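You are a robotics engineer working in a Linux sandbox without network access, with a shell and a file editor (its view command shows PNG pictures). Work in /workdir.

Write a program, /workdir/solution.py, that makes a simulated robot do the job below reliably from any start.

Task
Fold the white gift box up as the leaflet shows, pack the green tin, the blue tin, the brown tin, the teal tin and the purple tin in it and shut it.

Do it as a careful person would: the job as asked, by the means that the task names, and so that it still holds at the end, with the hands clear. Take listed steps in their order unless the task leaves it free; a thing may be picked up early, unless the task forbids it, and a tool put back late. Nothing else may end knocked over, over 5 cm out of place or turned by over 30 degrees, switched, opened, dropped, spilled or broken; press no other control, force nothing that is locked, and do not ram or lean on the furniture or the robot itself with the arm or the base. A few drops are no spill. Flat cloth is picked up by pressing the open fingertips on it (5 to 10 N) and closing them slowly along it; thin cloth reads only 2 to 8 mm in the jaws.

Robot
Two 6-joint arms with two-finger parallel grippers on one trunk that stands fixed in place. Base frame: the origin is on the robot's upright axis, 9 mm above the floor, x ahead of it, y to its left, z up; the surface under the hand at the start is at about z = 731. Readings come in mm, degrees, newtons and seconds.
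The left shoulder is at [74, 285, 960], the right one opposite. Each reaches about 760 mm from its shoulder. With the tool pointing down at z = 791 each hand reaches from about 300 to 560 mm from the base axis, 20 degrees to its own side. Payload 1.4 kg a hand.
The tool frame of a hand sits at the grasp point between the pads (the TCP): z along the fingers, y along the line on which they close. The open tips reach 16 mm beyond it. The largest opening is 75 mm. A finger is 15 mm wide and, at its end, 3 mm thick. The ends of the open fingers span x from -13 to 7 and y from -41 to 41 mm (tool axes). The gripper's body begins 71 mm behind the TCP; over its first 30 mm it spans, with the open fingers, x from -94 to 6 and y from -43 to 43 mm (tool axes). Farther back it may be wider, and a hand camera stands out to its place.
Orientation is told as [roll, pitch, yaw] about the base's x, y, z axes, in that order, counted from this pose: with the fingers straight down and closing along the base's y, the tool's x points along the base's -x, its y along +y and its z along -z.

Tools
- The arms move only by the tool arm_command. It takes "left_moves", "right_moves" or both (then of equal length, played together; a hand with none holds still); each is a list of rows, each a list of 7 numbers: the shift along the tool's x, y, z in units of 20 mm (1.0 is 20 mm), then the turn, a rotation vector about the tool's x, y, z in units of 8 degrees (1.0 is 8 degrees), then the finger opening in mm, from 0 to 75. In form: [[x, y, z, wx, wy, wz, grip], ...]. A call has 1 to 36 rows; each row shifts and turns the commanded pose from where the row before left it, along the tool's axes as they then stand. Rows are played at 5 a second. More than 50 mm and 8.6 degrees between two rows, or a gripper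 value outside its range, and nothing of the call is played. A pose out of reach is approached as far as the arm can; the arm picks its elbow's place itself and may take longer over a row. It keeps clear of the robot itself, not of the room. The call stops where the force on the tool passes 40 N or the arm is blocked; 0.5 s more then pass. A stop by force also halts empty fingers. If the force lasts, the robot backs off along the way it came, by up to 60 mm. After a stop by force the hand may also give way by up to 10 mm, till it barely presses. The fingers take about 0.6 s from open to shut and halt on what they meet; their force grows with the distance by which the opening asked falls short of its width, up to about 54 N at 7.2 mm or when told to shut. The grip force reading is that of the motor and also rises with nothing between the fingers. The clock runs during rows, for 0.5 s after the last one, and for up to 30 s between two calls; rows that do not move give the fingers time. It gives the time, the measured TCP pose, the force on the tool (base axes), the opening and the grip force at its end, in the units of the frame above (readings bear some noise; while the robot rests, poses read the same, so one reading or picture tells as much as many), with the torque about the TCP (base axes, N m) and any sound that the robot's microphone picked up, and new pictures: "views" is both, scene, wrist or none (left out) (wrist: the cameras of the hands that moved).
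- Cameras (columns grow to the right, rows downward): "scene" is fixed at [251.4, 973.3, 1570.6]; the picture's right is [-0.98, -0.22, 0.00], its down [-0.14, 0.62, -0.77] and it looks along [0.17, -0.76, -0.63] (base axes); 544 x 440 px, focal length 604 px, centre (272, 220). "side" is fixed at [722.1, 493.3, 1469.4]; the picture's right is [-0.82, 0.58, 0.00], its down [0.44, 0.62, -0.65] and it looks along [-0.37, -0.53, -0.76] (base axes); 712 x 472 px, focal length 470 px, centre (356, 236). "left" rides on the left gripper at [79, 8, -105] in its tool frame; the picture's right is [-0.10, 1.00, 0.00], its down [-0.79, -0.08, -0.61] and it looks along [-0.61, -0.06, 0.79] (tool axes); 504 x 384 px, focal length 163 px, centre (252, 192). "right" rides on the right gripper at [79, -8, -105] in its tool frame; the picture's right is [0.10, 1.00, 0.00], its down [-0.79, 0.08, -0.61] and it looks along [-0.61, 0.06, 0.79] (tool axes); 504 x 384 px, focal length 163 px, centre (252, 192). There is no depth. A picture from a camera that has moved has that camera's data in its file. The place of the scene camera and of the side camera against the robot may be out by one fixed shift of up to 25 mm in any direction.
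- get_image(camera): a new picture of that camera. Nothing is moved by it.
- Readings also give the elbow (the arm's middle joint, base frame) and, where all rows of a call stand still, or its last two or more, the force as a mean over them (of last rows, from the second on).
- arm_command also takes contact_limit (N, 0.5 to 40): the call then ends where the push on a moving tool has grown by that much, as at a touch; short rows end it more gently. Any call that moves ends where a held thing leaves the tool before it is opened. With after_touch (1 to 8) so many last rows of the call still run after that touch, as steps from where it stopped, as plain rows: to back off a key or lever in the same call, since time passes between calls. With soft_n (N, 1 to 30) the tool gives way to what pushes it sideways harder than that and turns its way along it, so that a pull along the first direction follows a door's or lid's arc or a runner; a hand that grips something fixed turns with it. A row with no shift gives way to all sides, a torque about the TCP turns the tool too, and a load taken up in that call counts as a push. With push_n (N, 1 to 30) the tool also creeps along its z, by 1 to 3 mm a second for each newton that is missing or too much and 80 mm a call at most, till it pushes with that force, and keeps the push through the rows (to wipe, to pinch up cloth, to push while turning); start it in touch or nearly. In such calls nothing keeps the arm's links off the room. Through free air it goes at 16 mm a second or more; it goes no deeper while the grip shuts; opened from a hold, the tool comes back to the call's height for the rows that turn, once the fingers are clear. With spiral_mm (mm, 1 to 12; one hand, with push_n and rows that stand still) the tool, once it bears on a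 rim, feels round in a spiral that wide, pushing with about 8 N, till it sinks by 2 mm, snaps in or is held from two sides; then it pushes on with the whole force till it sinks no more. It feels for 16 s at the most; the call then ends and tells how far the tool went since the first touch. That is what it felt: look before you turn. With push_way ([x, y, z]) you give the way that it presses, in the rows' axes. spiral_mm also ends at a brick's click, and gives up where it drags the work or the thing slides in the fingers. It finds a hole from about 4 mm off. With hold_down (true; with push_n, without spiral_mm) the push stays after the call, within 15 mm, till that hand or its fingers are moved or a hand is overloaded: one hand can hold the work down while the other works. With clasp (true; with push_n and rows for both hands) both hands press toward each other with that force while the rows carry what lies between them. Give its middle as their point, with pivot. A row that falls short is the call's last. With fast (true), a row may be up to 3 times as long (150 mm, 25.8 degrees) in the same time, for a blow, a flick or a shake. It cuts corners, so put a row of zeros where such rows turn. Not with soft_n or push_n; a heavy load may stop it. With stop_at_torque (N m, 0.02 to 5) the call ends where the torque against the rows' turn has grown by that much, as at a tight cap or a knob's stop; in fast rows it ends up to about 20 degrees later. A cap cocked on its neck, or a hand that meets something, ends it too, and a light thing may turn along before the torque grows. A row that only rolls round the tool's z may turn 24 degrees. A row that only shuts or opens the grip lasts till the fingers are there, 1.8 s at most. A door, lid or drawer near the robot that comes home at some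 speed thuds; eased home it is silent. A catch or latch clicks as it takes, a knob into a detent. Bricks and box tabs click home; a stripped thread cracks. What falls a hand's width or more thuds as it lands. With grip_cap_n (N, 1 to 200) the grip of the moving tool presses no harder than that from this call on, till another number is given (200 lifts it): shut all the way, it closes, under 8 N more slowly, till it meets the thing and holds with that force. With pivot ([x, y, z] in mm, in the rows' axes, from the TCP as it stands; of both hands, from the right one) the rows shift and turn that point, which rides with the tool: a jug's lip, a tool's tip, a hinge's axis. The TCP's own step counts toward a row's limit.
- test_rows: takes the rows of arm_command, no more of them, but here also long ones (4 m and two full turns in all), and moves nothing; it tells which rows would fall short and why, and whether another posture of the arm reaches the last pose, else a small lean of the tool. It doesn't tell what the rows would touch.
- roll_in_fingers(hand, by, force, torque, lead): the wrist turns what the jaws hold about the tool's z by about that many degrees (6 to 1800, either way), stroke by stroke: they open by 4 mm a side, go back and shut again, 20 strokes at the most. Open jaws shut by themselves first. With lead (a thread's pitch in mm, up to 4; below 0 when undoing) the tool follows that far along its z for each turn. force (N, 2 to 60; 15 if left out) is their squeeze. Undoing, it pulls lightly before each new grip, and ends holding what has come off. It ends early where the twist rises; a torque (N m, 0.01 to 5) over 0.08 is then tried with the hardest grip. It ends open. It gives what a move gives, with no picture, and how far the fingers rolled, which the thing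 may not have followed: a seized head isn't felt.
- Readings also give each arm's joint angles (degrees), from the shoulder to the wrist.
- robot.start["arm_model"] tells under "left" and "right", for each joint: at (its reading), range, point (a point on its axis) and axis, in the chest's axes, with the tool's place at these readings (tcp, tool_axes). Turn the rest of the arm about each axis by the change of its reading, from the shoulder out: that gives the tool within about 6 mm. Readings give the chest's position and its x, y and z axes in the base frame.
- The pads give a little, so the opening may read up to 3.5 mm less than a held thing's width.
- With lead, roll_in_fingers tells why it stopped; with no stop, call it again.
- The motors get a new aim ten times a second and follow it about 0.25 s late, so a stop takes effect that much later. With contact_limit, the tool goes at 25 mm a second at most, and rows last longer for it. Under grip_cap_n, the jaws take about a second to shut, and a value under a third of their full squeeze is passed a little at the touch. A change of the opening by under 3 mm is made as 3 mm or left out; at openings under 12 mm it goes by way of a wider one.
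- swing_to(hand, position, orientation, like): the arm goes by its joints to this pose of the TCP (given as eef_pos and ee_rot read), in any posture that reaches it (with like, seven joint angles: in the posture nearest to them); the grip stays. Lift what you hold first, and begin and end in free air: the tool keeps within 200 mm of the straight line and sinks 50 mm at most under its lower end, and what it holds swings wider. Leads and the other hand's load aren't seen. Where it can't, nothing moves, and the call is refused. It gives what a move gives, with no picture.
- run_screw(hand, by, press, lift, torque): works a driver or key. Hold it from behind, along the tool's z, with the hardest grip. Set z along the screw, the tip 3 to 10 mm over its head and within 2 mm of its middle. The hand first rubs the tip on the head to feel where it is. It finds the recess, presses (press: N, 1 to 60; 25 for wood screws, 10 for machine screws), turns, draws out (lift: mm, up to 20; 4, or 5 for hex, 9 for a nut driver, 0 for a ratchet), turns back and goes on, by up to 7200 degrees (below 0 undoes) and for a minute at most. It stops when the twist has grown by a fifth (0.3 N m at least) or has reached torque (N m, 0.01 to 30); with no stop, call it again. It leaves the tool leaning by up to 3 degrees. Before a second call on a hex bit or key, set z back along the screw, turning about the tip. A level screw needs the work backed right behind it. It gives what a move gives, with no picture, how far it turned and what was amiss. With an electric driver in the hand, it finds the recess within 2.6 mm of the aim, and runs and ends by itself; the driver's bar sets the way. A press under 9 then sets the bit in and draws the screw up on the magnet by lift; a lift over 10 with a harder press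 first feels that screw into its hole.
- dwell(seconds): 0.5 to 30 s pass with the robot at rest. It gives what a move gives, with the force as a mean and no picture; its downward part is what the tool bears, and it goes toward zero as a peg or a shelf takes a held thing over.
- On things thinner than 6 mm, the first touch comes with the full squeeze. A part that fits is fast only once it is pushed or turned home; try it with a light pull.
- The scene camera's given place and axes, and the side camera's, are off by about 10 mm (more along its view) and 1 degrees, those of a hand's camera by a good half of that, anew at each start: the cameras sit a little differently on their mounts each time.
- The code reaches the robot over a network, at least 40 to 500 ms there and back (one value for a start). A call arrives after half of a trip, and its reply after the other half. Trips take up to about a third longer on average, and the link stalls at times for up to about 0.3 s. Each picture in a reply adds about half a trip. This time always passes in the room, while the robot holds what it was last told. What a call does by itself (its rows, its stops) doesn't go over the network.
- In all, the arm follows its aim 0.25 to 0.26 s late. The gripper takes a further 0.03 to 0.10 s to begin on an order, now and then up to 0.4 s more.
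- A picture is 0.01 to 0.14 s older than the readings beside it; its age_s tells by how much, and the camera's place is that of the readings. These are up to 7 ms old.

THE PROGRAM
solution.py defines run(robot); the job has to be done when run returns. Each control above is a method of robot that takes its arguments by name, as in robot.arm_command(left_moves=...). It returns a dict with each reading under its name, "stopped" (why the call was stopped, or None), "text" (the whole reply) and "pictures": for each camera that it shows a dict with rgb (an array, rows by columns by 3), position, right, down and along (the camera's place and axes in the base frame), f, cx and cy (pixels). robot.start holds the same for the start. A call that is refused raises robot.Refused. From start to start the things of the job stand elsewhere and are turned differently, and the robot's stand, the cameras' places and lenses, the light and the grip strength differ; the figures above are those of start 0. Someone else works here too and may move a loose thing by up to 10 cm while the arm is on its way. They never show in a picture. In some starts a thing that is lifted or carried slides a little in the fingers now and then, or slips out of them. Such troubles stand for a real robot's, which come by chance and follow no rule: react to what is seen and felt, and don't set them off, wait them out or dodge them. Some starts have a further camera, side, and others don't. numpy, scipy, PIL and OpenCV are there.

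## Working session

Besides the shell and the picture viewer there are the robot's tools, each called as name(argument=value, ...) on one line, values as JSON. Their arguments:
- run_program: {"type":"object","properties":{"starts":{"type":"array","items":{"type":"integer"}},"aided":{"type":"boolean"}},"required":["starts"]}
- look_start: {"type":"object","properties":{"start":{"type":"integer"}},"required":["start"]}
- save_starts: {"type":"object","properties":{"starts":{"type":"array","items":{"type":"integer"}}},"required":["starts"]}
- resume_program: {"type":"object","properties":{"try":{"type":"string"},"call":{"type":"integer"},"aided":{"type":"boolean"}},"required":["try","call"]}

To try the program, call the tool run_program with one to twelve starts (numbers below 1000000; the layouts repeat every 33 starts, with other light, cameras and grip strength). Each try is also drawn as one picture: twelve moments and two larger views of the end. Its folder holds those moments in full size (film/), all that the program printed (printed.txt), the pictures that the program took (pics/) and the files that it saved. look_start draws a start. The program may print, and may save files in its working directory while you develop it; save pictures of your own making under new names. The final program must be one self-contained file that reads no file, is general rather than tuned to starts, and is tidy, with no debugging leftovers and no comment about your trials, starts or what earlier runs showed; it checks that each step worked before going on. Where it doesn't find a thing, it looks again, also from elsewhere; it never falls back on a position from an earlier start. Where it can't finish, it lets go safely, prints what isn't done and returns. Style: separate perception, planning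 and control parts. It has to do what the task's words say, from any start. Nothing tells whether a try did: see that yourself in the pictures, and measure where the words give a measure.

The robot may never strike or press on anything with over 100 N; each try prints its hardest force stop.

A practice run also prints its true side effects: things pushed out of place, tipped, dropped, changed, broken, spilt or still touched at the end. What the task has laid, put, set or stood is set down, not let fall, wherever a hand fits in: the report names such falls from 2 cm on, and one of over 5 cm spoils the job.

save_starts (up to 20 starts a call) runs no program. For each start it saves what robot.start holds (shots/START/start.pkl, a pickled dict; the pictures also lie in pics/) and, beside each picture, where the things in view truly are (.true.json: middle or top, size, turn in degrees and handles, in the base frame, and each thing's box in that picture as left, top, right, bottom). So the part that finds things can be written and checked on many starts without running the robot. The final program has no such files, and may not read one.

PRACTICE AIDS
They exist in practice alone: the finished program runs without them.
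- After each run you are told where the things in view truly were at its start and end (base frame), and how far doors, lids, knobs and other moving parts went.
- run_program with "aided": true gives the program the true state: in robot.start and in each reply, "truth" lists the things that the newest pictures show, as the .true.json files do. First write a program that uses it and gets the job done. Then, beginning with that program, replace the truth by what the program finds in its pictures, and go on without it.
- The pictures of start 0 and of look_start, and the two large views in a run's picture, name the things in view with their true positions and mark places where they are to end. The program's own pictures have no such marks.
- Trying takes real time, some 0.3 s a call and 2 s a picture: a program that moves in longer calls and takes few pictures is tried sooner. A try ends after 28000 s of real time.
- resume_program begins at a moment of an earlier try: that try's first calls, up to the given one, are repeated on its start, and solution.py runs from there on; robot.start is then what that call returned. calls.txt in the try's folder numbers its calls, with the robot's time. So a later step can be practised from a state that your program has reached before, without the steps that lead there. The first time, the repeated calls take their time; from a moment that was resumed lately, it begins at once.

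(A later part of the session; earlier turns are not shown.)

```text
truly, at the start (base frame, mm): white gift box middle [487.0, 117.0, 738.0], turned -6.0 degrees; tin middle [359.0, -109.0, 749.0], turned -150.0 degrees; white gift box inside top [487.0, 119.0, 739.0], turned -6.0 degrees; tin middle [483.0, -131.0, 749.0], turned 100.0 degrees; tin middle [332.0, -198.0, 749.0], turned -98.0 degrees; tin middle [641.0, -176.0, 749.0], turned 180.0 degrees; tin middle [730.0, -72.0, 749.0], turned -63.0 degrees; driftwood stick middle [386.0, -317.0, 745.0], turned -99.0 degrees; white gift box left side middle [374.0, 129.0, 738.0], turned to 0.0 degrees (shut 90.0, open 0.0); driftwood stick middle [443.0, -338.0, 745.0], turned -98.0 degrees; white gift box left front ear middle [361.0, 10.0, 738.0], turned to 0.0 degrees (shut 90.0, open 0.0); white gift box left back ear middle [387.0, 246.0, 738.0], turned to 0.0 degrees (shut 90.0, open 0.0); white gift box inner wall middle [468.0, -50.0, 738.0], turned to 0.0 degrees (shut 90.0, open 0.0); driftwood stick middle [506.0, -319.0, 745.0], turned -94.0 degrees; white gift box wall top middle [471.0, -25.0, 738.0], turned to 0.0 degrees (shut 90.0, open 0.0); white gift box front wall middle [474.0, -1.0, 738.0], turned to -0.0 degrees (shut 90.0, open 0.0)
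truly, at the end (base frame, mm): white gift box middle [398.0, 34.0, 738.0], turned 3.0 degrees; driftwood stick middle [386.0, -317.0, 745.0], turned -99.0 degrees; driftwood stick middle [443.0, -338.0, 745.0], turned -98.0 degrees; driftwood stick middle [506.0, -319.0, 745.0], turned -94.0 degrees; stone tree base middle [491.0, -523.0, 866.0], turned -96.0 degrees; driftwood stick middle [562.0, -360.0, 745.0], turned -102.0 degrees; white gift box back wall middle [394.0, 132.0, 760.0], turned to 87.7 degrees (shut 90.0, open 0.0); drag knob middle [458.0, 676.0, 746.0], turned -96.0 degrees; white gift box wall top middle [403.0, -59.0, 781.0], turned to 84.4 degrees (shut 90.0, open 0.0); new spool middle [558.0, 666.0, 756.0], turned 174.0 degrees; driftwood stick middle [624.0, -346.0, 745.0], turned -95.0 degrees; white gift box front wall middle [403.0, -62.0, 760.0], turned to 89.3 degrees (shut 90.0, open 0.0); white gift box inner wall middle [403.0, -55.0, 761.0], turned to 94.6 degrees (shut 90.0, open 0.0); white gift box lid middle [398.0, 41.0, 778.0], turned to 94.3 degrees (shut 90.0, open 0.0); white gift box left lid wing middle [312.0, 34.0, 761.0], turned to 92.2 degrees (shut 90.0, open 0.0); white gift box right side middle [490.0, 39.0, 760.0], turned to 89.5 degrees (shut 90.0, open 0.0)
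truly, parts that move: white gift box left side turns from 90 (shut) to 0 (open) degrees: 0 at the start, 0 to 137.2 on the way, 89.5 at the end; white gift box left front ear turns from 90 (shut) to 0 (open) degrees: 0 at the start, -5.8 to 138.2 on the way, 89.5 at the end; white gift box left back ear turns from 90 (shut) to 0 (open) degrees: 0 at the start, -0.9 to 140.8 on the way, 89.4 at the end; white gift box inner wall turns from 90 (shut) to 0 (open) degrees: 0 at the start, -1.4 to 101.1 on the way, 94.6 at the end; white gift box wall top turns from 90 (shut) to 0 (open) degrees: 0 at the start, -1.7 to 116.7 on the way, 84.4 at the end; white gift box front wall turns from 90 (shut) to 0 (open) degrees: -0 at the start, -0 to 90.7 on the way, 89.3 at the end; white gift box lid turns from 90 (shut) to 0 (open) degrees: 0 at the start, -0.1 to 94.3 on the way, 94.3 at the end; white gift box back wall turns from 90 (shut) to 0 (open) degrees: -0 at the start, -1 to 90.6 on the way, 87.7 at the end
                                                                                                                                                                                                                                                                                                                                                                                                                                                                                                                                                                                                                                                                                                                                                                                                                                                                                                                                                                                                                                                                                                                                                                                                                                                                                                                                                                                                                             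                                                                                                                                                                                                                                                                                                                                                                                                                                                                                                                                                                                                                                                                                                                                                                                                                                                                                                                                                                                                                                                                                                                                                                     .

start 229: the program ran to its end; ended at 2968 s after 1757 calls; force stops 0; side effects: tree stick1 was pushed out of place; picture: runs/115_start229/film.png
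truly, at the start (base frame, mm): white gift box middle [416.0, 241.0, 743.0], turned 38.0 degrees; tin middle [428.0, -57.0, 755.0], turned 12.0 degrees; white gift box inside top [415.0, 243.0, 745.0], turned 38.0 degrees; tin middle [328.0, -68.0, 755.0], turned 100.0 degrees; tin middle [664.0, 49.0, 755.0], turned 164.0 degrees; tin middle [335.0, 24.0, 755.0], turned 119.0 degrees; tin middle [675.0, 181.0, 755.0], turned 81.0 degrees; white gift box back wall middle [342.0, 334.0, 743.0], turned to -0.0 degrees (shut 90.0, open 0.0); white gift box left back ear middle [254.0, 264.0, 743.0], turned to 0.0 degrees (shut 90.0, open 0.0); white gift box left side middle [327.0, 171.0, 743.0], turned to 0.0 degrees (shut 90.0, open 0.0); white gift box lid middle [272.0, 423.0, 743.0], turned to 0.0 degrees (shut 90.0, open 0.0); white gift box right back ear middle [432.0, 404.0, 743.0], turned to 0.0 degrees (shut 90.0, open 0.0); white gift box left lid wing middle [189.0, 361.0, 743.0], turned to 0.0 degrees (shut 90.0, open 0.0); white gift box right side middle [505.0, 311.0, 743.0], turned to 0.0 degrees (shut 90.0, open 0.0); white gift box right lid wing middle [352.0, 489.0, 743.0], turned to 0.0 degrees (shut 90.0, open 0.0); white gift box front wall middle [489.0, 148.0, 743.0], turned to -0.0 degrees (shut 90.0, open 0.0)
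truly, at the end (base frame, mm): white gift box middle [397.0, 49.0, 743.0], turned -16.0 degrees; tin middle [369.0, 112.0, 758.0], turned -4.0 degrees; white gift box inside top [398.0, 51.0, 745.0], turned -16.0 degrees; tin middle [445.0, 82.0, 770.0], turned -106.0 degrees; tin middle [427.0, 0.0, 758.0], turned 107.0 degrees; tin middle [338.0, 20.0, 758.0], turned 146.0 degrees; tin middle [395.0, 50.0, 758.0], turned 64.0 degrees; white gift box left lid wing middle [339.0, 156.0, 866.0], turned to 93.2 degrees (shut 90.0, open 0.0); white gift box lid flap middle [416.0, 113.0, 955.0], turned to 80.1 degrees (shut 90.0, open 0.0); white gift box lid middle [426.0, 149.0, 867.0], turned to 49.7 degrees (shut 90.0, open 0.0); white gift box left back ear middle [359.0, 159.0, 765.0], turned to 86.5 degrees (shut 90.0, open 0.0); white gift box right lid wing middle [504.0, 108.0, 866.0], turned to 92.4 degrees (shut 90.0, open 0.0); driftwood stick middle [420.0, -233.0, 750.0], turned -78.0 degrees; white gift box back wall middle [428.0, 155.0, 760.0], turned to 52.5 degrees (shut 90.0, open 0.0); driftwood stick middle [479.0, -220.0, 750.0], turned -69.0 degrees; white gift box right back ear middle [489.0, 122.0, 765.0], turned to 85.9 degrees (shut 90.0, open 0.0)
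truly, parts that move: white gift box back wall turns from 90 (shut) to 0 (open) degrees: -0 at the start, -0 to 90.6 on the way, 52.5 at the end; white gift box left back ear turns from 90 (shut) to 0 (open) degrees: 0 at the start, -11.1 to 138.1 on the way, 86.5 at the end; white gift box left side turns from 90 (shut) to 0 (open) degrees: 0 at the start, 0 to 139.6 on the way, 89.5 at the end; white gift box lid turns from 90 (shut) to 0 (open) degrees: 0 at the start, -2 to 83.1 on the way, 49.7 at the end; white gift box right back ear turns from 90 (shut) to 0 (open) degrees: 0 at the start, -4.4 to 138 on the way, 85.9 at the end; white gift box left lid wing turns from 90 (shut) to 0 (open) degrees: 0 at the start, 0 to 156.8 on the way, 93.2 at the end; white gift box right side turns from 90 (shut) to 0 (open) degrees: 0 at the start, 0 to 136.5 on the way, 88.8 at the end; white gift box right lid wing turns from 90 (shut) to 0 (open) degrees: 0 at the start, 0 to 155.6 on the way, 92.4 at the end
                                                                                                                                                                                                                                                                                                                                                                                                                                                                                                                                                                                                                                                                                                                                                                                                                                                                                                                                                                                                                                                                                                                                                                                                                                                                                                                                                                                                                              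                                                                                                                                                                                                                                                                                                                                                                                                                                                                                                                                                                                                                                                                                                                                                                                                                                                                                                                                                                                                                                                                                                                                                                    .

start 202: the program ran to its end; ended at 1621 s after 976 calls; force stops 0; side effects: none; picture: runs/115_start202/film.png
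truly, at the start (base frame, mm): white gift box middle [376.0, 1.0, 731.0], turned 25.0 degrees; tin middle [236.0, -230.0, 743.0], turned -25.0 degrees; white gift box inside top [375.0, 3.0, 733.0], turned 25.0 degrees; tin middle [363.0, -233.0, 743.0], turned 151.0 degrees; tin middle [501.0, -232.0, 743.0], turned -25.0 degrees; tin middle [664.0, -98.0, 743.0], turned -91.0 degrees; tin middle [592.0, -115.0, 743.0], turned -100.0 degrees; driftwood stick middle [307.0, -381.0, 739.0], turned -96.0 degrees; white gift box left front ear middle [325.0, -156.0, 731.0], turned to 0.0 degrees (shut 90.0, open 0.0); driftwood stick middle [427.0, -377.0, 738.0], turned -91.0 degrees; driftwood stick middle [366.0, -399.0, 738.0], turned -95.0 degrees; white gift box left back ear middle [223.0, 59.0, 731.0], turned to 0.0 degrees (shut 90.0, open 0.0); white gift box inner wall middle [447.0, -150.0, 731.0], turned to 0.0 degrees (shut 90.0, open 0.0); white gift box left side middle [273.0, -47.0, 731.0], turned to 0.0 degrees (shut 90.0, open 0.0); white gift box back wall middle [325.0, 108.0, 731.0], turned to -0.0 degrees (shut 90.0, open 0.0); white gift box wall top middle [437.0, -128.0, 731.0], turned to 0.0 degrees (shut 90.0, open 0.0)
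truly, at the end (base frame, mm): driftwood stick middle [307.0, -381.0, 739.0], turned -96.0 degrees; driftwood stick middle [366.0, -399.0, 738.0], turned -95.0 degrees; driftwood stick middle [427.0, -377.0, 738.0], turned -91.0 degrees; new spool middle [430.0, 609.0, 750.0], turned 177.0 degrees; drag knob middle [330.0, 614.0, 739.0], turned -93.0 degrees; driftwood stick middle [485.0, -415.0, 739.0], turned -99.0 degrees; corroded spool middle [560.0, 602.0, 750.0], turned 177.0 degrees; stone tree base middle [422.0, -582.0, 860.0], turned -93.0 degrees; driftwood stick middle [546.0, -398.0, 738.0], turned -92.0 degrees; white gift box wall top middle [401.0, -55.0, 775.0], turned to 81.3 degrees (shut 90.0, open 0.0); white gift box front wall middle [401.0, -58.0, 753.0], turned to 89.4 degrees (shut 90.0, open 0.0); white gift box inner wall middle [401.0, -51.0, 754.0], turned to 97.6 degrees (shut 90.0, open 0.0); white gift box back wall middle [389.0, 136.0, 753.0], turned to 87.9 degrees (shut 90.0, open 0.0)
truly, parts that move: white gift box left front ear turns from 90 (shut) to 0 (open) degrees: 0 at the start, -6.2 to 139.3 on the way, 89.5 at the end; white gift box left back ear turns from 90 (shut) to 0 (open) degrees: 0 at the start, -6.2 to 138.8 on the way, 89.4 at the end; white gift box inner wall turns from 90 (shut) to 0 (open) degrees: 0 at the start, 0 to 107.7 on the way, 97.6 at the end; white gift box left side turns from 90 (shut) to 0 (open) degrees: 0 at the start, 0 to 137.3 on the way, 89.4 at the end; white gift box back wall turns from 90 (shut) to 0 (open) degrees: -0 at the start, -0.5 to 90.6 on the way, 87.9 at the end; white gift box wall top turns from 90 (shut) to 0 (open) degrees: 0 at the start, -0.1 to 108.2 on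 the way, 81.3 at the end; white gift box lid turns from 90 (shut) to 0 (open) degrees: 0 at the start, 0 to 94.2 on the way, 94.2 at the end; white gift box left lid wing turns from 90 (shut) to 0 (open) degrees: 0 at the start, 0 to 151.3 on the way, 88.9 at the end
                                                                                                                                                                                                                                                                                                                                                                                                                                                                                                                                                                                                                                                                                                                                                                                                                                                                                                                                                                                                                                                                                                                                                                                                                                                                                                                                                                                                                                                                                                                                                                                                                                                                                                                                                                                                                                                                                                                                                                                                                                                                                                                                                                                                                   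                                                                                                                                                                                                                                                                                                                                                                               .
```

```bash
cd /workdir && python3 sm.py 115_start223 12 | cut -c1-260
```

```text
== 115_start223  12 13#656 G[399 91 6] (lid0) (lid9) | 14#755 !772 ['stopped in row 23 (right hand): the force on the tool pass <stopped in row 23 (right hand): the force on the tool passed> (back23 lid43) | 15#784 G[395 29 41] (wing+91) | 16 17#881 G[433 82 2
```

```bash
cd /workdir && python3 sm.py 115_start229 | cut -c1-330
```

```text
== 115_start229  0#20 G[376 68 7] [teal, green, blue] <stopped in row 12 (right hand): the held thing left the tool> (s+2 s-0) G[396 108 7] (s+9) | 1 2 3 4#237 (s-76/81) (s-83) | 5#309 G[357 94 11] (fe+81) | 6 7 8 9 10 11#520 !559 ['heard: click, click'] (s+90 s-87 fe+82/90 fe-80/90 front90 rim83 inner98) | 12 13#571 G[429 103 5
```

```bash
cd /workdir && grep -v '^ *\.$' runs/115_start223/printed.txt | sed -n '/^13 /,$p' | cut -c1-220
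```

```text
13 loosening the lid #656
  goal [399 91 6] []
    l[-92 0](-90,-0,0) #659 
  moved #679 box[396 92 744 6] err[12 0 -4 0]
    r[0 35](-30,-0,12) #684  0.8
    l[0 372](-0,15,-6) #691  0.7
  check #718 box[395 93 744 6] err[11 1 -4 0] lid=0/-0
    r[0 35](-30,-0,12) #721  0.2
    l[0 372](-0,-0,-6) #728  1.2
  check #755 box[396 93 744 7] err[12 1 -4 1] lid=9/8
14 raising the back wall #755
    r[-45 -20](-60,-0,25) #758  1.3
   !! 772 ['stopped in row 23 (right hand): the force on the tool passed its limit at 53 N (the readings are from after th']
    l[35 356](0,32,-24) #765 
raising the back wall: stopped in row 23 (right hand): the force on the tool passed its limit at 53 N (the readings are from after the stop); the commanded pose is now the measured one
  check #784 box[395 89 744 5] err[11 1 -4 -1] back=23/24 lid=43/43
15 folding wing+ #784
  goal [395 29 41] []
    l[-92 0](-90,15,0) #787 
  moved #805 box[398 29 744 42] err[10 1 -4 1]
    r[-45 10](-60,-0,12) #808  1.0
    l[113 200](-94,10,2) #815 
  check #844 box[397 25 744 41] err[10 0 -4 0] back=23/22 lid=41/42 wing+=91/92
16 folding wing- #844
    r[-45 -20](-90,-0,12) #849  -0.2
    l[-113 203](-86,11,-2) #856 
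  check #881 box[393 22 744 42] err[11 -0 -4 -0] back=21/21 lid=41/42 wing-=92/92
17 folding the flap #881
  goal [433 82 2] []
    l[-92 -40](-90,15,0) #884 
  moved #902 box[431 81 744 1] err[10 2 -4 0]
    r[0 -45](-0,-0,12) #905  0.1
    l[0 231](-0,30,52) reach=0 #912 
  check #941 box[432 79 744 0] err[10 2 -4 0] back=14/14 lid=41/41 flap=75/79
18 pack #941
  tins br[610 -214]e16 pu[703 -280]e17 te[745 -96]e7 bl[298 -252]e12 gr[287 -333]e12
    r[-139 -328](105,15,0) #944 [-46 -44 3]
     blue packed [-51 -43 3] e10
    r[177 -296](-0,30,0) #972 [-46 48 3]
     brown packed [-49 47 3] e10
    r[-143 -411](75,30,0) #998 [0 2 3]
     green packed [-2 5 3] e11
    r[355 -159](120,-0,-62) #1026 [237 -220 -2]
     teal  [250 -223 -2] e11
    r[255 -225](95,42,0) #1040 [46 -44 3]
     teal packed [41 -44 3] e8
    r[311 -369](80,0,-50) #1066 [188 -342 -2]
     purple  [187 -354 -2] e12
    r[177 -360](45,30,0) #1080 [46 48 3]
     purple packed [41 53 3] e13
  check #1109 box[431 79 744 -0] err[10 2 -4 -0] back=15/14 lid=41/41
19 shutting the lid #1109
  goal [441 99 -0] []
    l[92 0](-90,15,0) #1112 
  moved #1130 box[435 96 744 1] err[11 3 -4 0]
shutting the lid: the two hands can't get there together
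  check #1134 box[435 96 744 1] err[11 3 -4 0] back=12/12 lid=40/40
  goal [435 96 1] []
shutting the lid: the two hands can't get there together
  check #1138 box[435 95 744 1] err[11 2 -4 0] back=12/12 lid=40/40
  goal [435 95 1] []
shutting the lid: the two hands can't get there together
  check #1142 box[435 96 744 1] err[11 3 -4 0] back=12/12 lid=40/40
  goal [435 96 1] []
shutting the lid: the two hands can't get there together
  check #1146 box[435 96 744 1] err[11 3 -4 0] back=12/12 lid=40/40
  goal [435 96 1] []
shutting the lid: the two hands can't get there together
  check #1150 box[435 96 744 1] err[11 3 -4 0] back=12/12 lid=40/40
  goal [435 96 1] []
shutting the lid: the two hands can't get there together
  check #1154 box[435 96 744 1] err[11 3 -4 0] back=12/12 lid=40/40
  goal [435 96 1] []
shutting the lid: the two hands can't get there together
  check #1158 box[435 96 744 1] err[11 3 -4 0] back=12/12 lid=40/40
Not done from shutting the lid on: the fold doesn't hold
END 2351s 547M cpu 375s calls 1158 views 220 every row is in reach
```

```bash
cd /workdir && python3 sm.py 115_start229 | fold -w 220
```

```text
== 115_start229  0#20 G[376 68 7] [teal, green, blue] <stopped in row 12 (right hand): the held thing left the tool> (s+2 s-0) G[396 108 7] (s+9) | 1 2 3 4#237 (s-76/81) (s-83) | 5#309 G[357 94 11] (fe+81) | 6 7 8 9 10 1
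1#520 !559 ['heard: click, click'] (s+90 s-87 fe+82/90 fe-80/90 front90 rim83 inner98) | 12 13#571 G[429 103 5] (lid8) | 14 15#656 G[404 37 41] (back48/42 lid5/13 wing+97) | 16#714 (back41 lid11 wing-78) (wing-93) | 17#7
88 G[401 38 3] (back36 flap81) | 18#846 <no hand can get there> <stopped in row 10 (right hand): the held thing left the tool> <there is nothing between the fingers> <there is nothing between the fingers> <there is nothi
ng between the fingers> <there is nothing between the fingers> <there is nothing between the fingers> <there is nothing between the fingers> <there is nothing between the fingers> <there is nothing between the fingers> <
the blue tin isn't where it should be> <the blue tin isn't where it should be> <there is nothing between the fingers> <the blue tin isn't where it should be> <the blue tin isn't where it should be> <the blue tin isn't wh
ere it should be> <there is nothing between the fingers> <the blue tin isn't where it should be> <the blue tin isn't where it should be> <there is nothing between the fingers> () | 19#1419 <something is in the way> (back
53 lid48) <something is in the way> () G[438 30 3] <something is in the way> (back48 lid53) G[369 -20 3] <something is in the way> () x G[386 61 -14] <something is in the way> (back53) <the fold doesn't hold> END 3175s 5
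41M cpu 525  | 
```

```bash
cd /workdir && grep -v '^ *\.$' runs/115_start229/printed.txt | sed -n '1,/^1 /p;/^18 /,/^19 /p' | cut -c1-200
```

```text
  survey #20 box[406 248 739 39] err[-10 7 -3 1]
  tins te[328 28]e8 br[657 59]e12 gr[423 -50]e9 bl[323 -62]e8 pu[668 192]e13
0 loosening side+ #20
  goal [376 68 7] ['teal', 'green', 'blue']
    r[-198 -119](60,-0,0) #25 [-330 -312 0]
     teal  [-328 -312 0] e6
    r[-176 -241](-15,30,0) #47 [-32 -340 -1]
     green  [-31 -340 -1] e11
   !! 83 ['stopped in row 12 (right hand): the held thing left the tool; the commanded pose is now the measured one']
    r[-260 -187](45,-0,0) #73 [-362 -385 -0]
loosening side+: stopped in row 12 (right hand): the held thing left the tool; the commanded pose is now the measured one
  check #91 box[406 248 740 39] err[-10 7 -2 1] side+=2/0 side-=0/0
  goal [396 108 7] []
    r[0 -165](-0,35,0) #97  -1.2 2.3
  moved #111 box[399 130 742 15] err[-8 6 -0 1]
    l[110 -30](-120,34,0) #114  -1.7
    r[-149 -60](90,30,-6) #121  0.1
  check #146 box[397 132 742 15] err[-10 8 -0 1] side+=9/11 side-=-1/1
1 raising side+ #146
18 pack #846
  tins br[657 59]e12 pu[668 192]e13 te[346 -201]e7 gr[596 -37]e11 bl[351 -168]e32
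packing the blue tin: no hand can get there
   !! 876 ['stopped in row 10 (right hand): the held thing left the tool; the commanded pose is now the measured one']
    r[-71 -238](75,15,0) #866 [-46 -44 3]
packing the teal tin: stopped in row 10 (right hand): the held thing left the tool; the commanded pose is now the measured one
    r[-24 -113](90,30,0) #887 [-46 -44 3]
packing the blue tin: there is nothing between the fingers
    r[-50 -215](-15,15,0) #902 [-46 -44 3]
     teal packed [-44 -45 3] e10
    r[193 -101](15,30,0) #922 [-46 48 3]
     green packed [-43 51 3] e12
    l[266 -5](-70,42,0) #944 [46 -44 3]
     brown packed [44 -41 3] e10
    l[-20 -142](-90,15,0) #973 [0 2 3]
packing the blue tin: there is nothing between the fingers
    l[270 136](15,42,0) #988 [0 2 3]
     purple packed [1 2 3] e11
    l[-17 -137](-105,-0,0) #1021 [46 48 3]
packing the blue tin: there is nothing between the fingers
    r[-25 -113](50,30,0) #1042 [46 48 3]
packing the blue tin: there is nothing between the fingers
    r[-24 -122](75,30,0) #1057 [46 48 3]
packing the blue tin: there is nothing between the fingers
    r[-35 -128](80,30,0) box=1 #1078 [46 48 3]
packing the blue tin: there is nothing between the fingers
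    l[-28 -155](-85,15,0) #1105 [46 48 3]
packing the blue tin: there is nothing between the fingers
    l[-40 -152](-120,15,0) #1129 [46 48 3]
packing the blue tin: there is nothing between the fingers
packing the blue tin: the blue tin isn't where it should be
packing the blue tin: the blue tin isn't where it should be
    l[-40 -146](-75,15,0) #1195 [46 48 3]
packing the blue tin: there is nothing between the fingers
packing the blue tin: the blue tin isn't where it should be
packing the blue tin: the blue tin isn't where it should be
packing the blue tin: the blue tin isn't where it should be
    r[-45 -125](65,30,0) #1292 [46 48 3]
packing the blue tin: there is nothing between the fingers
packing the blue tin: the blue tin isn't where it should be
packing the blue tin: the blue tin isn't where it should be
    l[-41 -132](-120,-0,0) #1348 [46 48 3]
packing the blue tin: there is nothing between the fingers
    r[-5 -112](-61,-0,20) #1374 [-78 -152 0]
     blue  [-76 -151 0] e6
    l[-67 -149](15,15,0) #1390 [46 48 3]
     blue packed [50 46 3] e9
  check #1419 box[398 64 740 1] err[-10 5 -2 1] front ear+=80/90 front ear-=79/90 back=32/35 lid=15/12
19 shutting the lid #1419
```

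```bash
cd /workdir && cat src/e_tsteps.py
```

```text
# The order of the folds, and where the box and the tins have to be for them.

class Step:
    """One fold: its strokes, the angles that it should leave and those that it must reach, the lists of angles to try
    when reading them, a place (x, y, yaw) of the box that suits the arms, the steps that prepare for it,
    whether the lid needs room above it, how often it is made while no click has been heard,
    other strokes to take turns with, and by how many degrees more it is worth a second try."""

    def __init__(self, label, strokes, leaves, least, scans, suits, *needs,
                 lifts_lid=False, silent_turns=0, otherwise=None, margin=0):
        self.label, self.strokes, self.leaves, self.least = label, strokes, leaves, dict(zip(leaves, least))
        self.scans, self.suits, self.needs, self.lifts_lid = scans, suits, needs, lifts_lid
        self.silent_turns, self.otherwise, self.margin = silent_turns, otherwise or strokes, margin

    def done(self, angles, clicks, margin):
        return (all(angles[name] >= angle + margin for name, angle in self.least.items())
                and (clicks >= 2 or self.silent_turns <= 0))


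def scan(name, first, last, step=2):
    return [{name: angle} for angle in np.arange(first, last, step)]


def lid_scan(backs, lids):
    return [dict(back=back, lid=slope - back) for back in backs for slope in range(0, 185, 2)
            if lids[0] <= slope - back <= lids[1]]


OPEN_LID = lid_scan(range(0, 71, 7), (0, 60))


def folding_steps():
    tray, lid, wings, last = (400, 70, 8), (400, 130, 5), (400, 20, 42), (400, 30, 0)
    ears = ("front ear+", "front ear-", "back ear+", "back ear-")
    hem = dict(front=90, inner=98, rim=82)
    locked = {**hem, **dict.fromkeys((*OPPOSITE, *ears[:2]), 90)}
    fronts = [[hem] + [dict(front=front, rim=min(bend, 70), inner=max(bend - 70, 0))
                       for front, bend in product(range(0, 81, 5), range(0, 141, 10))]]
    fronts += [scan(name, 56, 92) for name in OPPOSITE]
    steps = []

    def add(*details, **more):
        steps.append(Step(*details, **more))
        return steps[-1]

    def add_side(name, least, loosening):
        return add(f"raising {name}", partial(raise_side, name), {name: 80}, [least],
                   [scan(name, 0, 100)], tray, loosening)

    first = add("loosening side+", partial(loosen_side, "side+"), {"side+": 12, "side-": 1}, [6],
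                [scan("side+", 0, 40), scan("side-", 0, 60)], tray, lifts_lid=True)
    raising = add_side("side+", 70, first)
    second = add("loosening side-", partial(loosen_side, "side-"), {"side-": 12, "side+": 74}, [6],
                 [scan("side-", 0, 40), scan("side+", 0, 90)], tray, raising, lifts_lid=True)
    add_side("side+", 78, first)
    add_side("side-", 77, second)
    folding = [add(f"folding {name}", partial(fold_ear, name), {name: 82}, [65],
                   [scan(name, -12, 120, 3)], tray, margin=12 * (name in ears[:2])) for name in ears]
    raising = add("raising the front wall", raise_front, dict(front=55, rim=32, inner=2), [18, 15], fronts, tray)
    bending = add("bending the wall's top in", bend_rim, dict(rim=70, front=30, inner=2), [56], fronts, tray, raising)
    rolling = add("rolling the front wall over", roll_front, locked, [82, 82], fronts, tray, bending)
    add("pressing the tabs home", press_rim, locked, [82, 82], fronts, tray, rolling,
        silent_turns=3, otherwise=roll_front)
    loosening = add("loosening the lid", loosen_lid, {"lid": 10}, [-10],
                    [scan("lid", 0, 30, 1), *(step.scans[0] for step in folding[2:])], lid, lifts_lid=True, margin=14)
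    raising = add("raising the back wall", raise_back, {"back": 42, "lid": 20}, [22],
                  [OPEN_LID], lid, loosening, *folding[2:], lifts_lid=True)
    for name in ("wing+", "wing-"):
        add(f"folding {name}", partial(fold_wing, name), {name: 93, "back": 40, "lid": 16}, [87],
            [OPEN_LID, scan(name, -12, 130, 3)], wings, raising)
    add("folding the flap", fold_flap, {"flap": 80, "back": 38, "lid": 14}, [60],
        [OPEN_LID, scan("flap", -12, 125, 3)], last, margin=6)
    add("shutting the lid", shut_lid, {"back": 88, "lid": 92}, [82, 85], [lid_scan(range(10, 91, 8), (6, 94))], last)
    return steps


def plan_step(planner, step):
    """The strokes of the working hand and of the helping one, if any, and their cost."""
    if step.lifts_lid and apply(planner.box, LID_OUTLINE)[:, 0].min() < CHEST[1, 0] + 5:
        raise OutOfReach("the lid lies under the robot's chest")
    options, *helping = step.strokes(planner.angles)
    return planner.best_pair(options, *helping) if helping else planner.best_alone(options)


def step_cost(planner, step):
    with suppress(OutOfReach):
        return plan_step(planner, step)[2]
    return 14.0


def box_body(edges, angles):
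    """Points all over the box, in its own axes."""
    frames = panel_frames(angles)
    rims = [apply(frame, edges.points[edges.panel == index][::4]) for index, frame in enumerate(frames.values())]
    return np.vstack(rims + [apply(frames[name], PANELS[name].outline.mean(0) + square_grid(50, 50))
                             for name in ("floor", "lid")])


def placed(places, points):
    """Points of the box at each of several places (x, y, z, yaw)."""
    ahead, left = heading(places[:, 3:]), heading(places[:, 3:] + 90)
    return places[:, None, :3] + points[:, :1] * ahead + points[:, 1:2] * left + points[:, 2:] * EZ


def vacant_places(bench, here, body, steps):
    """Places where the box would stand on the bench, clear of all but the tins, and how badly each suits the arms."""
    places = here + np.array(list(product(range(-180, 181, 10), range(-300, 301, 20), [0], range(-72, 73, 4))))
    unsuited = (((places[:, [0, 1, 3]] - steps[0].suits) / (60, 110, 17)) ** 2).sum(1)
    fit = (unsuited < 9) & (bench.inset(placed(places, square_grid(85, 85))).min(1) > 0)
    if any(step.lifts_lid for step in steps):
        ahead = placed(places, LID_OUTLINE)[..., 0].min(1) - CHEST[1, 0]
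        fit, unsuited = fit & (ahead > 12), unsuited + np.interp(ahead, (12, 32), (1.5, 0))
    for points in np.array_split(body, 10):
        fit[fit] = bench.room(placed(places[fit], points)).min(1) > 0
    fit[np.abs(places - here).sum(1).argmin()] = True
    return places[fit], unsuited[fit]


def better_place(scene, steps):
    """A place of the box where these steps can be made, above all the first. Gives its pose,
    the tins that are in the way, and the points that they have to keep clear of."""
    estimator, bench, colours = scene.estimator, scene.bench, list(scene.loose)
    here, angles = estimator.part("place"), estimator.angles()
    body = box_body(estimator.edges, angles)
    places, unsuited = vacant_places(bench, here, body, steps)
    fingers = vec(0, -205 if angles["front"] < 45 else -135, 0) + np.outer((-45, 0, 45), EX)

    def gaps(at, points):
        points = placed(at, points)
        room = np.minimum(bench.room(points), block_distance(points, *CHEST) - 10).min(1)
        return np.column_stack([room] + [np.linalg.norm(points - scene.loose[colour], axis=-1).min(1) - TIN_RADIUS
                                         for colour in colours])

    shares = np.linspace(0, 1, 7)
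    on_the_way = np.min([gaps(here + share * (places - here), body) for share in shares[1:]], 0)
    blocked = on_the_way < np.minimum(10, gaps(here[None], body) - 3)
    blocked[:, 1:] |= gaps(places, fingers)[:, 1:] < 10
    effort = 0.8 * blocked[:, 1:].sum(1) + np.linalg.norm((places - here) / (300, 300, 1, 120), axis=1)
    order, best = np.where(blocked[:, 0], np.inf, unsuited + 1.5 * effort), (np.inf, None)
    for tried in range(40):
        index = order.argmin()
        if np.isinf(order[index]) or best[0] < 0.8 + 0.2 * tried:
            break
        box, bent, total = pose(turn(EZ, places[index, 3]), places[index, :3]), angles, effort[index]
        moved = list(compress(colours, blocked[index, 1:]))
        for step, weight in zip(steps, [3] + [2 if len(steps) <= 4 else 0.5] * len(steps)):
            if total < best[0]:
                total += weight * max(0, step_cost(Planner(scene, moved, box, bent), step) - EASY)
                bent = {**bent, **step.leaves}
        if total < best[0]:
            with suppress(OutOfReach):
                total += max(0, box_move(Planner(scene, moved), box)[2] - EASY)
                best = min(best, (total, index))
        order += 2 * np.exp(-(((places - places[index]) / (30, 50, 1, 11)) ** 2).sum(1))
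        order[index] = np.inf
    if best[1] is None:
        raise OutOfReach("there is no better place for the box")
    goal = places[best[1]]
    swept = np.vstack([*placed(here + np.outer(shares, goal - here), body), *placed(goal[None], fingers)])
    return pose(turn(EZ, goal[3]), goal[:3]), list(compress(colours, blocked[best[1], 1:])), swept


def box_move(planner, goal):
    """The strokes that bring the box to a pose, and their cost. The flat blank follows two hands better than one."""
    slide = inverse(planner.box) @ goal
    if planner.angles["front"] >= 82:
        return planner.best_alone(carry_tray(slide))
    with suppress(OutOfReach):
        strokes = planner.best_pair(*(slide_blank(slide, places, 50, 6)
                                      for places in ((-165, -118, -50), (180, 240, 295))))
        if strokes[2] < FAIR + 1:
            return strokes
    choice = planner.best(slide_blank(slide, (-50, 0, 60), 70, 10))
    return choice, None, choice.cost + FAIR


def tin_parking(scene, colour, swept, near):
    """A stroke that sets a tin down on a free spot near a point, clear of the swept points."""
    bench, planner = scene.bench, Planner(scene, [colour])
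    spots = apply(bench.frame, square_grid(20, 600))
    spots = spots[(bench.inset(spots) > 40) & (bench.room(spots) > 42) & (spots[:, 0] > 220)]
    spots = spots[np.argsort(np.linalg.norm(spots - near, axis=1))]
    to_box = inverse(planner.box)
    for points, room in ((swept * (1, 1, 0), 60), (np.reshape(scene.tins(), (-1, 3)) * (1, 1, 0), 72)):
        spots = spots[np.linalg.norm(spots[:, None] * (1, 1, 0) - points, axis=-1).min(1) > room]
    while len(spots):
        choices = planner.rank(carry_tin(*apply(to_box, [scene.loose[colour], spots[0]]), planner.angles["side+"] > 45),
                               keep=1)
        if choices and choices[0].cost < FAIR:
            return choices[0]
        spots = spots[np.linalg.norm(spots - spots[0], axis=1) > 50]
    raise OutOfReach(f"there is nowhere to put the {colour} tin")


def free_spots(packed):
    """The spots of the floor that are left, each shifted as little as the tins beside it call for."""
    spots = []
    for spot in TIN_SPOTS:
        near = spot + square_grid(2, 8)
        for taken in packed.values():
            near = near[np.linalg.norm(near - taken, axis=1) > 2 * TIN_RADIUS + 7]
        if len(near):
            spots.append(near[np.linalg.norm(near - spot, axis=1).argmin()])
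    return spots


def tin_drag(scene, colour):
    """A stroke that draws a tin toward the robot over bare bench or, within the box, onto a free spot."""
    planner, start, options = Planner(scene, [colour]), scene.loose[colour], []
    inside = apply(inverse(planner.box), start)
    if np.abs(inside).max() < HALF_WIDTH:
        shifts = [(spot - inside) * (1, 1, 0) for spot in free_spots(scene.packed)]
        return planner.best([option for shift in shifts
                             for option in drag_tin(inside, shift, np.linalg.norm(shift) / 30)])
    hindrances = np.vstack([planner.tins, np.c_[apply(planner.box, square_grid(48, 96)), np.full(25, 15)]])
    for direction, length in product(range(110, 251, 10), (45, 90)):
        shift = length * heading(direction)
        way = start + np.outer(np.linspace(0, 1, 9), shift)
        room = np.minimum(scene.bench.room(way), sphere_gaps(way[:, None], vec(0), hindrances))
        if room.min() > min(TIN_RADIUS + 8, room[0] - 3) and scene.bench.inset(way[-1]) > 40:
            gain = np.subtract(*[min(np.linalg.norm((end - arm.base)[:2]) for arm in planner.arms.values())
                                 for end in way[[0, -1]]])
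            options += drag_tin(inside, shift @ planner.box[:3, :3],
                                (90 - gain) / 40 + np.exp((TIN_RADIUS - room[-1]) / 25))
    return planner.best(options)


def tin_packing(scene, colour):
    """A stroke that sets a tin on a free spot of the floor or, where none does, one that brings it within reach."""
    planner = Planner(scene, [colour])
    start = apply(inverse(planner.box), scene.loose[colour])
    choices = planner.rank([option for spot in free_spots(scene.packed) for option in carry_tin(start, spot, True)],
                           keep=1)
    choices = [choice for choice in choices if choice.cost < FAIR]
    if not choices:
        return tin_drag(scene, colour)
    return min(choices, key=lambda choice: choice.cost + (choice.goal[0] + choice.goal[1] / 2) / 150)


def lookouts(planner, target, spots):
    """Options that put the fingertips on one of these spots (base axes, the first preferred)
    with a point in clear view of the hand's camera."""
    options, to_box = [], inverse(planner.box)
    for spot in spots:
        sight = target - spot
        facing, pitch = azimuth(sight), np.clip(azimuth((120 - sight[2], np.hypot(*sight[:2]) + 80)) - 25, 0, 30)
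        poses = attitudes(facing * vec(1, 0.7, 0.3), pitch * vec(1, 0.5, 0),
                          cost=lambda f, p, _: abs(f - facing) / 80 + (pitch - p) / 40)
        options.append(Option([Mark(apply(to_box, spot), TIPS, OPEN, swing=to_box[:3, :3])], poses, (),
                              np.linalg.norm(spot - spots[0]) / 150))
    return options


def resting_place(planner, hand, eyes, others):
    """Where a hand waits: aside, with the box in view, and hiding little of it from the fixed cameras."""
    side = 1 if hand == "left" else -1
    spots = [vec(x, side * y + 20, planner.box[2, 3] + height) for height in (240, 330)
             for x, y in [*product((330, 270, 390), (390, 460, 310)), (200, 560), (130, 580)]]
    corners = np.vstack([apply(planner.box @ frame, PANELS[name].outline)
                         for name, frame in panel_frames(planner.angles).items()])

    def cost(choice):
        centres, radii = planner.arms[hand].hull(choice.tools[-1], OPEN)
        return choice.cost + 12 * np.mean([behind_spheres(unit(corners - eye), centres - eye, radii) for eye in eyes])

    choices = planner.rank(lookouts(planner, apply(planner.box, (0, 15 + 75 * side, 0)), spots), [hand], others, keep=2)
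    if not choices:
        raise Trouble(f"the {hand} hand has nowhere to wait")
    return min(choices, key=cost)


EASY, FAIR = 2.2, 3.2
```

```bash
cd /workdir && cat src/e_strokes.py | sed -n '1,60p;255,480p'
```

```text
# Strokes. Each function gives the options for the working hand and, where the box has to be
# held, for the other one. Card keeps only two thirds of a bend, so folds are overbent and held.

SET_TIME, SIDE_PUSH, SIDE_PLACES, HEM_LEAN = 10, 6.5, (-60, -30, 0, 30, 60), 42
OPPOSITE = {"side+": "side-", "side-": "side+"}


def press_marks(point, spot, gap, force, clear_of=({},)):
    """Come down on a point and bear on it while the creases take these angles."""
    down = Mark(point, spot, gap, stride=5)
    return ([down.but(point=down.point + 18 * EZ, stride=15), down]
            + ending([down.but(force=-load * EZ) for load in (3, 6)], "feel" if point[2] == CARD else None)
            + [down.but(force=-load * EZ) for load in np.linspace(6, force, 4)[1:]]
            + [down.but(force=-force * EZ, angles=angles) for angles in clear_of])


def holds(points, gap, force, touching, clear_of=({},), facings=range(-120, 141, 20), cost=lambda x, y: 0.0):
    """Ways to pin a flat panel to the bench with the fingertips."""
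    poses = attitudes(facings, (0, 20, 34, 42), (0,) if gap else (-25, -12, 0, 12, 25),
                      lambda _, pitch, roll: (np.hypot(pitch, 1.3 * roll) / 45) ** 4 + pitch / 300)
    return [Option(press_marks((x, y, CARD), (5 if gap else 2, 0, FINGER_END), gap, force, clear_of), poses, touching,
                   cost(x, y), y=y, away=(0, 0, 72)) for x, y in points]


def tray_holds(force, clear_of=({},), cost=lambda x, y: 0.0):
    return holds(product((-45, 0, 45), (-45, -20, 10, 35)), 0, force, ["floor"], clear_of, range(-90, 121, 30), cost)


def out_of_line(choice, helper):
    return (abs(choice.y - helper.y) / 80) ** 3


def pad_options(script, axis, **details):
    """Strokes for the pad of the outer finger, with the jaws lying across a crease."""
    options = []
    for way in (1, -1):
        poses = attitudes(azimuth(way * axis) + vec(0, -9, 9), (0, 15, 30, 42), [-6 * way],
                          lambda facing, pitch, _: (pitch / 80) ** 2 + abs(facing - azimuth(way * axis)) / 15)
        side = np.sign(poses[0][0][:, 1] @ np.cross(EZ, axis))
        options.append(Option(script(side), poses, script=partial(script, side), **details))
    return options


def landing(at):
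    """Come down beside an edge and feel for the bench; `at` gives the mark for a height and a downward force."""
    return ([at(12, 0).but(stride=15, then="settle"), at(5, 0), at(0, 0),
             at(0, 3), at(0, 6).but(then="feel"), at(0, 3)])


def edge_lift(pivot, axis, length, push, top, side, skew=0.0):
    """Press a pad against an edge that lies flat and raise it by friction, which leaves a crease
    bent a little: enough for a finger to get under its panel afterwards."""
    def at(radius, angle, inward=0.0, upward=0.0, above=0.0):
        out, up = turn(axis, angle) @ np.cross(EZ, axis), turn(axis, angle) @ EZ
        return Mark(pivot + radius * out + above * EZ, finger_spot(side, 70, 6), 70,
                    inward * (skew / 245 * EY - out) + upward * up)

    angles = np.r_[1, np.linspace(3, top, int(length * np.radians(top) / 12) + 4)]
        marks += [at(gap, -10, 0, 1, 11, out=6).but(stride=4) for gap in (22, 18, 14, 9, 9)]
        marks += ending([at(9, -10, 0, down, 10, out=6) for down in np.linspace(3, 15, 5)], SET_TIME)
        marks += [at(9, -10, 0, down, 10, out=6) for down in (10, 5)]
        return marks + [at(24, -6, 0, 3, 11, out=7).but(stride=4), at(60, 0, 0, 0, 11, out=25),
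                        at(60, 0, 0, 0, 100, out=25).but(stride=20)]

    return hem_options(script, angles)


def press_rim(_):
    """Press the top of the front wall down, with the fingertips lying across it, till the tabs click into the floor."""
    turns, costs = attitudes((-120, -105, -90, -75, -60, 60, 75, 90, 105, 120), [0],
                             cost=lambda facing, *_: cos(facing) ** 2)
    poses = np.concatenate([turn(EY, -lean) @ turns for lean in (0, 12, 24)]), np.r_[costs, costs + 0.3, costs + 0.9]

    def script(x):
        def at(height, force=0.0):
            return Mark((x, -91.5, height), TIPS, 0, force * vec(0, 0.04, -1), stride=4 if height < 50 else 20)

        return ([at(62).but(then="settle")] + ending([at(47, force) for force in (0, 2, 4, 6, 8, 10)], "borne")
                + ending([at(47, force) for force in np.arange(12, 30.1, 1.5)], 3)
                + [at(47, force) for force in (24, 18, 12, 6, 0)] + [at(100)])

    return [Option(script(x), poses, hover=90) for x in (-50, 0, 50)],


def loosen_lid(_):
    script = partial(edge_lift, vec(0, HALF_DEPTH, 0), EX, 261.5, 3.5, 38)
    return pad_options(script, EX), tray_holds(25, cost=lambda x, y: ((y - 40) / 120) ** 2 + (x / 120) ** 2)


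def raise_back(angles):
    """Scoop the flap up, pinch it and pull the back wall upright by the lid."""
    b0, l0 = angles["back"], angles["lid"]

    def script(x, side):
        def at(back, lid, gap, pull=0.0, lean=45.0, lap=28, aside=0):
            edge = apply(panel_frames(dict(back=back, lid=lid))["lid"], (x, 358, 0))
            chord = unit(edge - (x, HALF_DEPTH, 0))
            return Mark(edge, finger_spot(side, gap - 2 * aside, 2, FINGER_END - lap), gap,
                        pull * chord + (not aside) * np.cross(EX, chord), swing=turn(EX, -lean),
                        angles=dict(back=back, lid=lid), shut=gap == CARD, stride=15)

        b1, l1 = max(13, b0), max(32, l0)
        lean = 90 - b1 - l1
        marks = [at(b0, l0, 60, 0, lean, -35, 22), at(b0, l0, 60, 0, lean, aside=8)]
        marks += [at(*row, 0, lean) for row in (*np.linspace((b0, l0, 60), (b1, l1, 40), 4),
                                                *np.linspace((b1, l1, 30), (b1, l1, 4), 4))]
        marks += ending([at(b1, l1, CARD, 0, lean)] * 2, "gripped")
        pulled = [(b1 + 1, 31, 2), (b1 + 3, 30, 3)] + [(back, 28, 4) for back in np.linspace(b1 + 7, 92, 14)]
        marks += ending([at(back, lid, CARD, pull, 90 - lid - back * 8 / 9) for back, lid, pull in pulled], SET_TIME)
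        marks += [at(back, lid, CARD, 0, 90 - back - lid) for back, lid in np.linspace((85, 28), (45, 21), 7)]
        return marks + [at(45, 21, 30, 0, 24, lap, 13) for lap in (28, -25)]

    options = [Option(script(x, side), attitudes([facing], (0, 15, 25, 32, 40)), cost=abs(x) / 100)
               for x in (-35, 0, 35) for facing, side in ((0, 1), (180, -1))]
    return options, tray_holds(28, [dict(back=90, lid=33)], lambda x, y: ((y - 40) / 80) ** 2)


def twist_marks(name, angles, point, first, goal, rise, torque, way_in, ignoring=None):
    """Pinch a panel of the lid and turn it about its crease, while the lid comes up by `rise` degrees."""
    def at(angle, risen=0.0, gap=CARD, out=0.0, lag=0.0, twisting=0.0):
        bent = {"back": angles["back"] + 0.4 * risen, "lid": angles["lid"] + 0.6 * risen, name: angle - lag}
        axes = panel_frames({**bent, name: angle})[name][:3, :3]
        return Mark(apply(panel_frames(bent)[name], point), (0, 0, FINGER_END + out), gap, swing=axes, shut=gap == CARD,
                    angles={**bent, **(ignoring or {})}, torque=twisting * axes @ PANELS[name].axis, stride=12)

    ahead, rest = first - angles[name], 0.6 * goal
    return ([at(first, gap=60, out=way_in, lag=ahead), at(first, gap=60, lag=ahead).but(then="settle")]
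            + [at(first, gap=CARD + 45 * share, lag=ahead * share) for share in np.linspace(1, 0.1, 6)]
            + ending([at(first)] * 2, "gripped")
            + ending([at(*row, twisting=torque) for row in np.linspace((first, 0), (goal, rise), 20)], SET_TIME)
            + [at(*row) for row in np.linspace((goal, rise), (rest, 0), 8)]
            + [at(rest, gap=24), at(rest, gap=24, out=way_in + 5)])


def pinch_attitudes(ways_in, inward, cost):
    """Hands that come along these ways in a panel's plane with their cameras toward `inward`."""
    turns = [np.column_stack([x, np.cross(z, x), z]) for z in ways_in for x in (np.cross(EZ, z), np.cross(z, EZ))
             if x @ inward > -0.6]
    return np.array(turns), np.array([cost(axes[:, 2]) for axes in turns])


def fold_wing(name, angles, goal=158):
    outward = np.cross(EZ, PANELS[name].axis)
    poses = pinch_attitudes([-cos(slant) * EY - sin(slant) * outward for slant in range(10, 41, 5)], -outward,
                            lambda z: (z @ outward + 0.47) ** 2 * 5)
    point = (WING_HINGE + 25) * outward + vec(0, LID_HINGE + 150, CARD / 2)
    return [Option(twist_marks(name, angles, point, angles[name] + ahead, goal, rise, 0.2, 75, {"flap": -40}), poses,
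                   cost=ahead / 100 + 0.2 * (rise == 0))
            for ahead in (0, 25, 50) for rise in (0, 15, 30)], tray_holds(15)


def fold_flap(angles, goal=135):
    options = []
    for end, ahead, rise in product((-1, 0, 1), (0, 20, 40, 55), (-5, -18)):
        slants = range(10, 61, 10) if end else range(50, 131, 10)
        poses = pinch_attitudes([-cos(slant) * (end or 1) * EX - sin(slant) * EY for slant in slants], -EY, lambda z: 0)
        point = vec(48 * end, FLAP_HINGE + (18 if end else 12), CARD / 2)
        options.append(Option(twist_marks("flap", angles, point, angles["flap"] + ahead, goal, rise, 0.1, 45), poses,
                              cost=ahead / 100 + 0.6 * abs(end)))
    return options, tray_holds(15)


def push_lid(angles):
    """Push the lid over from behind, ending with one finger on the back wall and one on the lid.
    A lid that has been bent far is pushed at its crease, or its wings would run into the ears."""
    def at(back, lid, along, force, gap=0, out=0):
        frame = panel_frames(dict(back=back, lid=lid))["lid"]
        return Mark(apply(frame, (0, LID_HINGE + along, -out)),
                    (-1, -gap / 2 - 1, FINGER_END), gap, force * frame[:3, 2],
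                    swing=turn(EX, np.interp(back + lid, (45, 90), (-25, 0))),
                    angles=dict(back=back, lid=lid), stride=12)

    slack = np.clip(angles["lid"] - 18, 0, 30)
    rows = [(42, 20 + slack, 150, 0.3), (60, 26 + slack, 150, 0.5), (72, 30 + slack, 100, 1, 30),
            (82, 32 + slack, 60, 1.5, 50), (90, 42 + slack / 2, 42, 2, 50)]
    if angles["lid"] > 39:
        rows = [(back, angles["lid"], 10, force) for back, force in ((60, 1.5), (72, 2.5), (82, 3.5), (90, 4))]
    rows = [row for row in rows if row[0] + row[1] > angles["back"] + angles["lid"]] + [(90, 55 + slack / 5, 40, 3, 50)]
    first = at(angles["back"], angles["lid"], rows[0][2], 0, *rows[0][4:], out=22)
    poses = attitudes((-12, 0, 12), (0, 15, 30), [-50], lambda facing, pitch, _: abs(facing) / 30 + (pitch / 80) ** 2)
    return [Option([first] + [at(*row) for row in rows], poses, away=(0, 45, 25), bends=at(*rows[-1]).angles)]


def tuck_flap():
    """Bring the lid down with one finger while the other one pushes the flap in behind the front wall,
    then press the lid's front edge home."""
    def at(lid, gap, lean, inward=0.0, down=1.2, then=None):
        bent = dict(back=90, lid=lid)
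        frame = panel_frames(bent)["lid"]
        return Mark(apply(frame, (0, FLAP_HINGE - np.interp(lid, (35, 45), (20, 27)), 0)), finger_spot(1, gap, -1), gap,
                    frame[:3, :3] @ (0, -inward, down), swing=turn(EX, lean), angles=bent, stride=10,
                    support=lid < 70, then=then)

    marks = [at(35, OPEN, 0, 0, 0, "settle"), at(45, OPEN, 0, 0, 0), at(55, OPEN, 5), at(62, OPEN, 12, then="arrived"),
             at(72, 60, 22, then="arrived")]
    marks += ending([at(72, gap, 22, inward) for gap, inward in np.linspace((46, 0), (27, 3.6), 7)], 1)
    marks += [at(76, 27, 26, 3.6), at(81.5, 27, 31, 3.6, 2, "sunk"), at(83, 36, 15, 0, 2), at(84, 60, 0, 0, 2),
              at(86, 60, -4, 0, 2, "alone")]
    marks += ending([at(91, 60, -4, 0, force) for force in (2, 4, 6, 8, 10, 12)], SET_TIME)
    marks += [at(90, 60, -4, 0, force) for force in (8, 4, 0)] + [at(lid, OPEN, -4, 0, 0) for lid in (80, 65, 50, 35)]
    return [Option(marks, attitudes([0], (0, 15, 30), cost=lambda _, pitch, __: (pitch / 40) ** 2), hover=235)]


def shut_lid(angles):
    return tuck_flap(), push_lid(angles)


def slide_marks(point, gap, force, slide):
    marks = press_marks(point, (4, 0, FINGER_END), gap, force)
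    drag = 0.28 * force * unit(apply(slide, point) - point)

    def at(share, load, above=0):
        return marks[-1].but(force=load, stride=12, carry=blend(np.eye(4), slide, share), point=point + above * EZ)

    return (marks + [at(share, drag - force * EZ) for share in np.linspace(0, 1, 14)]
            + [at(1, -force * share * EZ) for share in (1, 0.5, 0)] + [at(1, 0 * EZ, 60)])


def slide_blank(slide, places, gap, force):
    """Bear on the flat blank at one of these places along it, and slide it."""
    poses = attitudes(range(-60, 91, 15), (0, 20, 35, 46), cost=lambda _, pitch, __: (pitch / 50) ** 2)
    flat = ["floor", "front", "rim", "inner", "back", "lid"]
    return [Option(slide_marks(vec(x, y, CARD), gap, force, slide), poses, flat, abs(x) / 150)
            for x, y in product((-45, 0, 45), places)]


def carry_tray(slide):
    """Take the tray by a wall and move it."""
    def script(x, y, thickness):
        def at(height, gap, share=0.0, shut=False):
            return Mark((x, y, height), (0, 0, FINGER_END), gap, shut=shut,
                        carry=blend(np.eye(4), slide, share), stride=20)

        return ([at(18, 40).but(then="settle"), at(18, thickness)] + ending([at(18, thickness, 0, True)] * 2, "gripped")
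                + [at(21, thickness, share, True) for share in np.linspace(0, 1, 12)]
                + [at(18, thickness, 1, True)] * 2 + [at(18, 40, 1), at(95, 40, 1)])

    walls = [(x, -93, 10, (0, 180), 0.3) for x in (-30, 0, 30)]
    walls += [(side * HALF_WIDTH, y, CARD, (90, -90), 0) for side in (1, -1) for y in (-40, 0)]
    return [Option(script(x, y, thickness), attitudes(facings, (0, 15, 30, 42)), cost=cost, hover=90)
            for x, y, thickness, facings, cost in walls]


def carry_tin(start, goal, over_wall):
    """Take a tin from one place of its foot to another, keeping it level and low."""
    def script(turned, start):
        def at(share, height, gap, stride=30):
            return Mark(start + share * (goal - start) + (16 + height) * EZ, (-2, 0, 8), gap,
                        swing=turn(EZ, share * turned), stride=stride)

        def height(share):
            near = np.abs(start + share * (goal - start))[:2].max() < HALF_DEPTH + 110
            return WALL + 28 if near and over_wall else TIN_HEIGHT + 18

        return ([at(0, 28, OPEN).but(then="settle"), at(0, 0, OPEN, 12), at(0, 0, 54, 12)]
                + ending([at(0, 0, 44)] * 3, "gripped")
                + ending([at(share, height(share), 44) for share in np.linspace(0, 1, 13)] + [at(1, 32, 44)], "settle")
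                + ending([at(1, 8, 44, 12), at(1, -1, 44, 4)], "gripped") + [at(1, 0, 60)] * 2 + [at(1, 75, 60, 20)])

    poses = attitudes(range(-120, 121, 15), (-15, 0, 15, 30, 42))
    return [Option(script(turned, start), poses, ["floor"], abs(turned) / 200, hover=90, goal=goal,
                   script=partial(script, turned)) for turned in (0, -40, 40, -80, 80)]


def drag_tin(start, shift, cost):
    """Reach over a tin with the shut fingers and draw it along by its far rim."""
    def script(lean, beyond, start):
        def at(along, height, stride=10):
            return Mark(start + (along - TIN_RADIUS) * unit(shift) + height * EZ, (-3, 0, FINGER_END), 0, stride=stride)

        end = np.linalg.norm(shift) - 6 - lean / 5
        return [at(-beyond, 42).but(then="settle"), at(-beyond, 20, 5), at(4 - beyond, 12, 3), at(end, 12),
                at(end - 8, 16), at(end - 8, 75, 20)]

    return [Option(script(lean, beyond, start),
                   attitudes([azimuth(shift) + 90 * side], (0, -12, 12), [side * lean],
                             lambda _, pitch, __: abs(pitch) / 30),
                   ["floor"], cost + (lean / 62) ** 4 + (15 - beyond) / 6,
                   goal=start + shift, script=partial(script, lean, beyond))
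            for lean, beyond, side in product((0, 20, 40, 50, 56, 62), (15, 9, 3, -5), (1, -1))
            if beyond > 5 or lean > 50]
```

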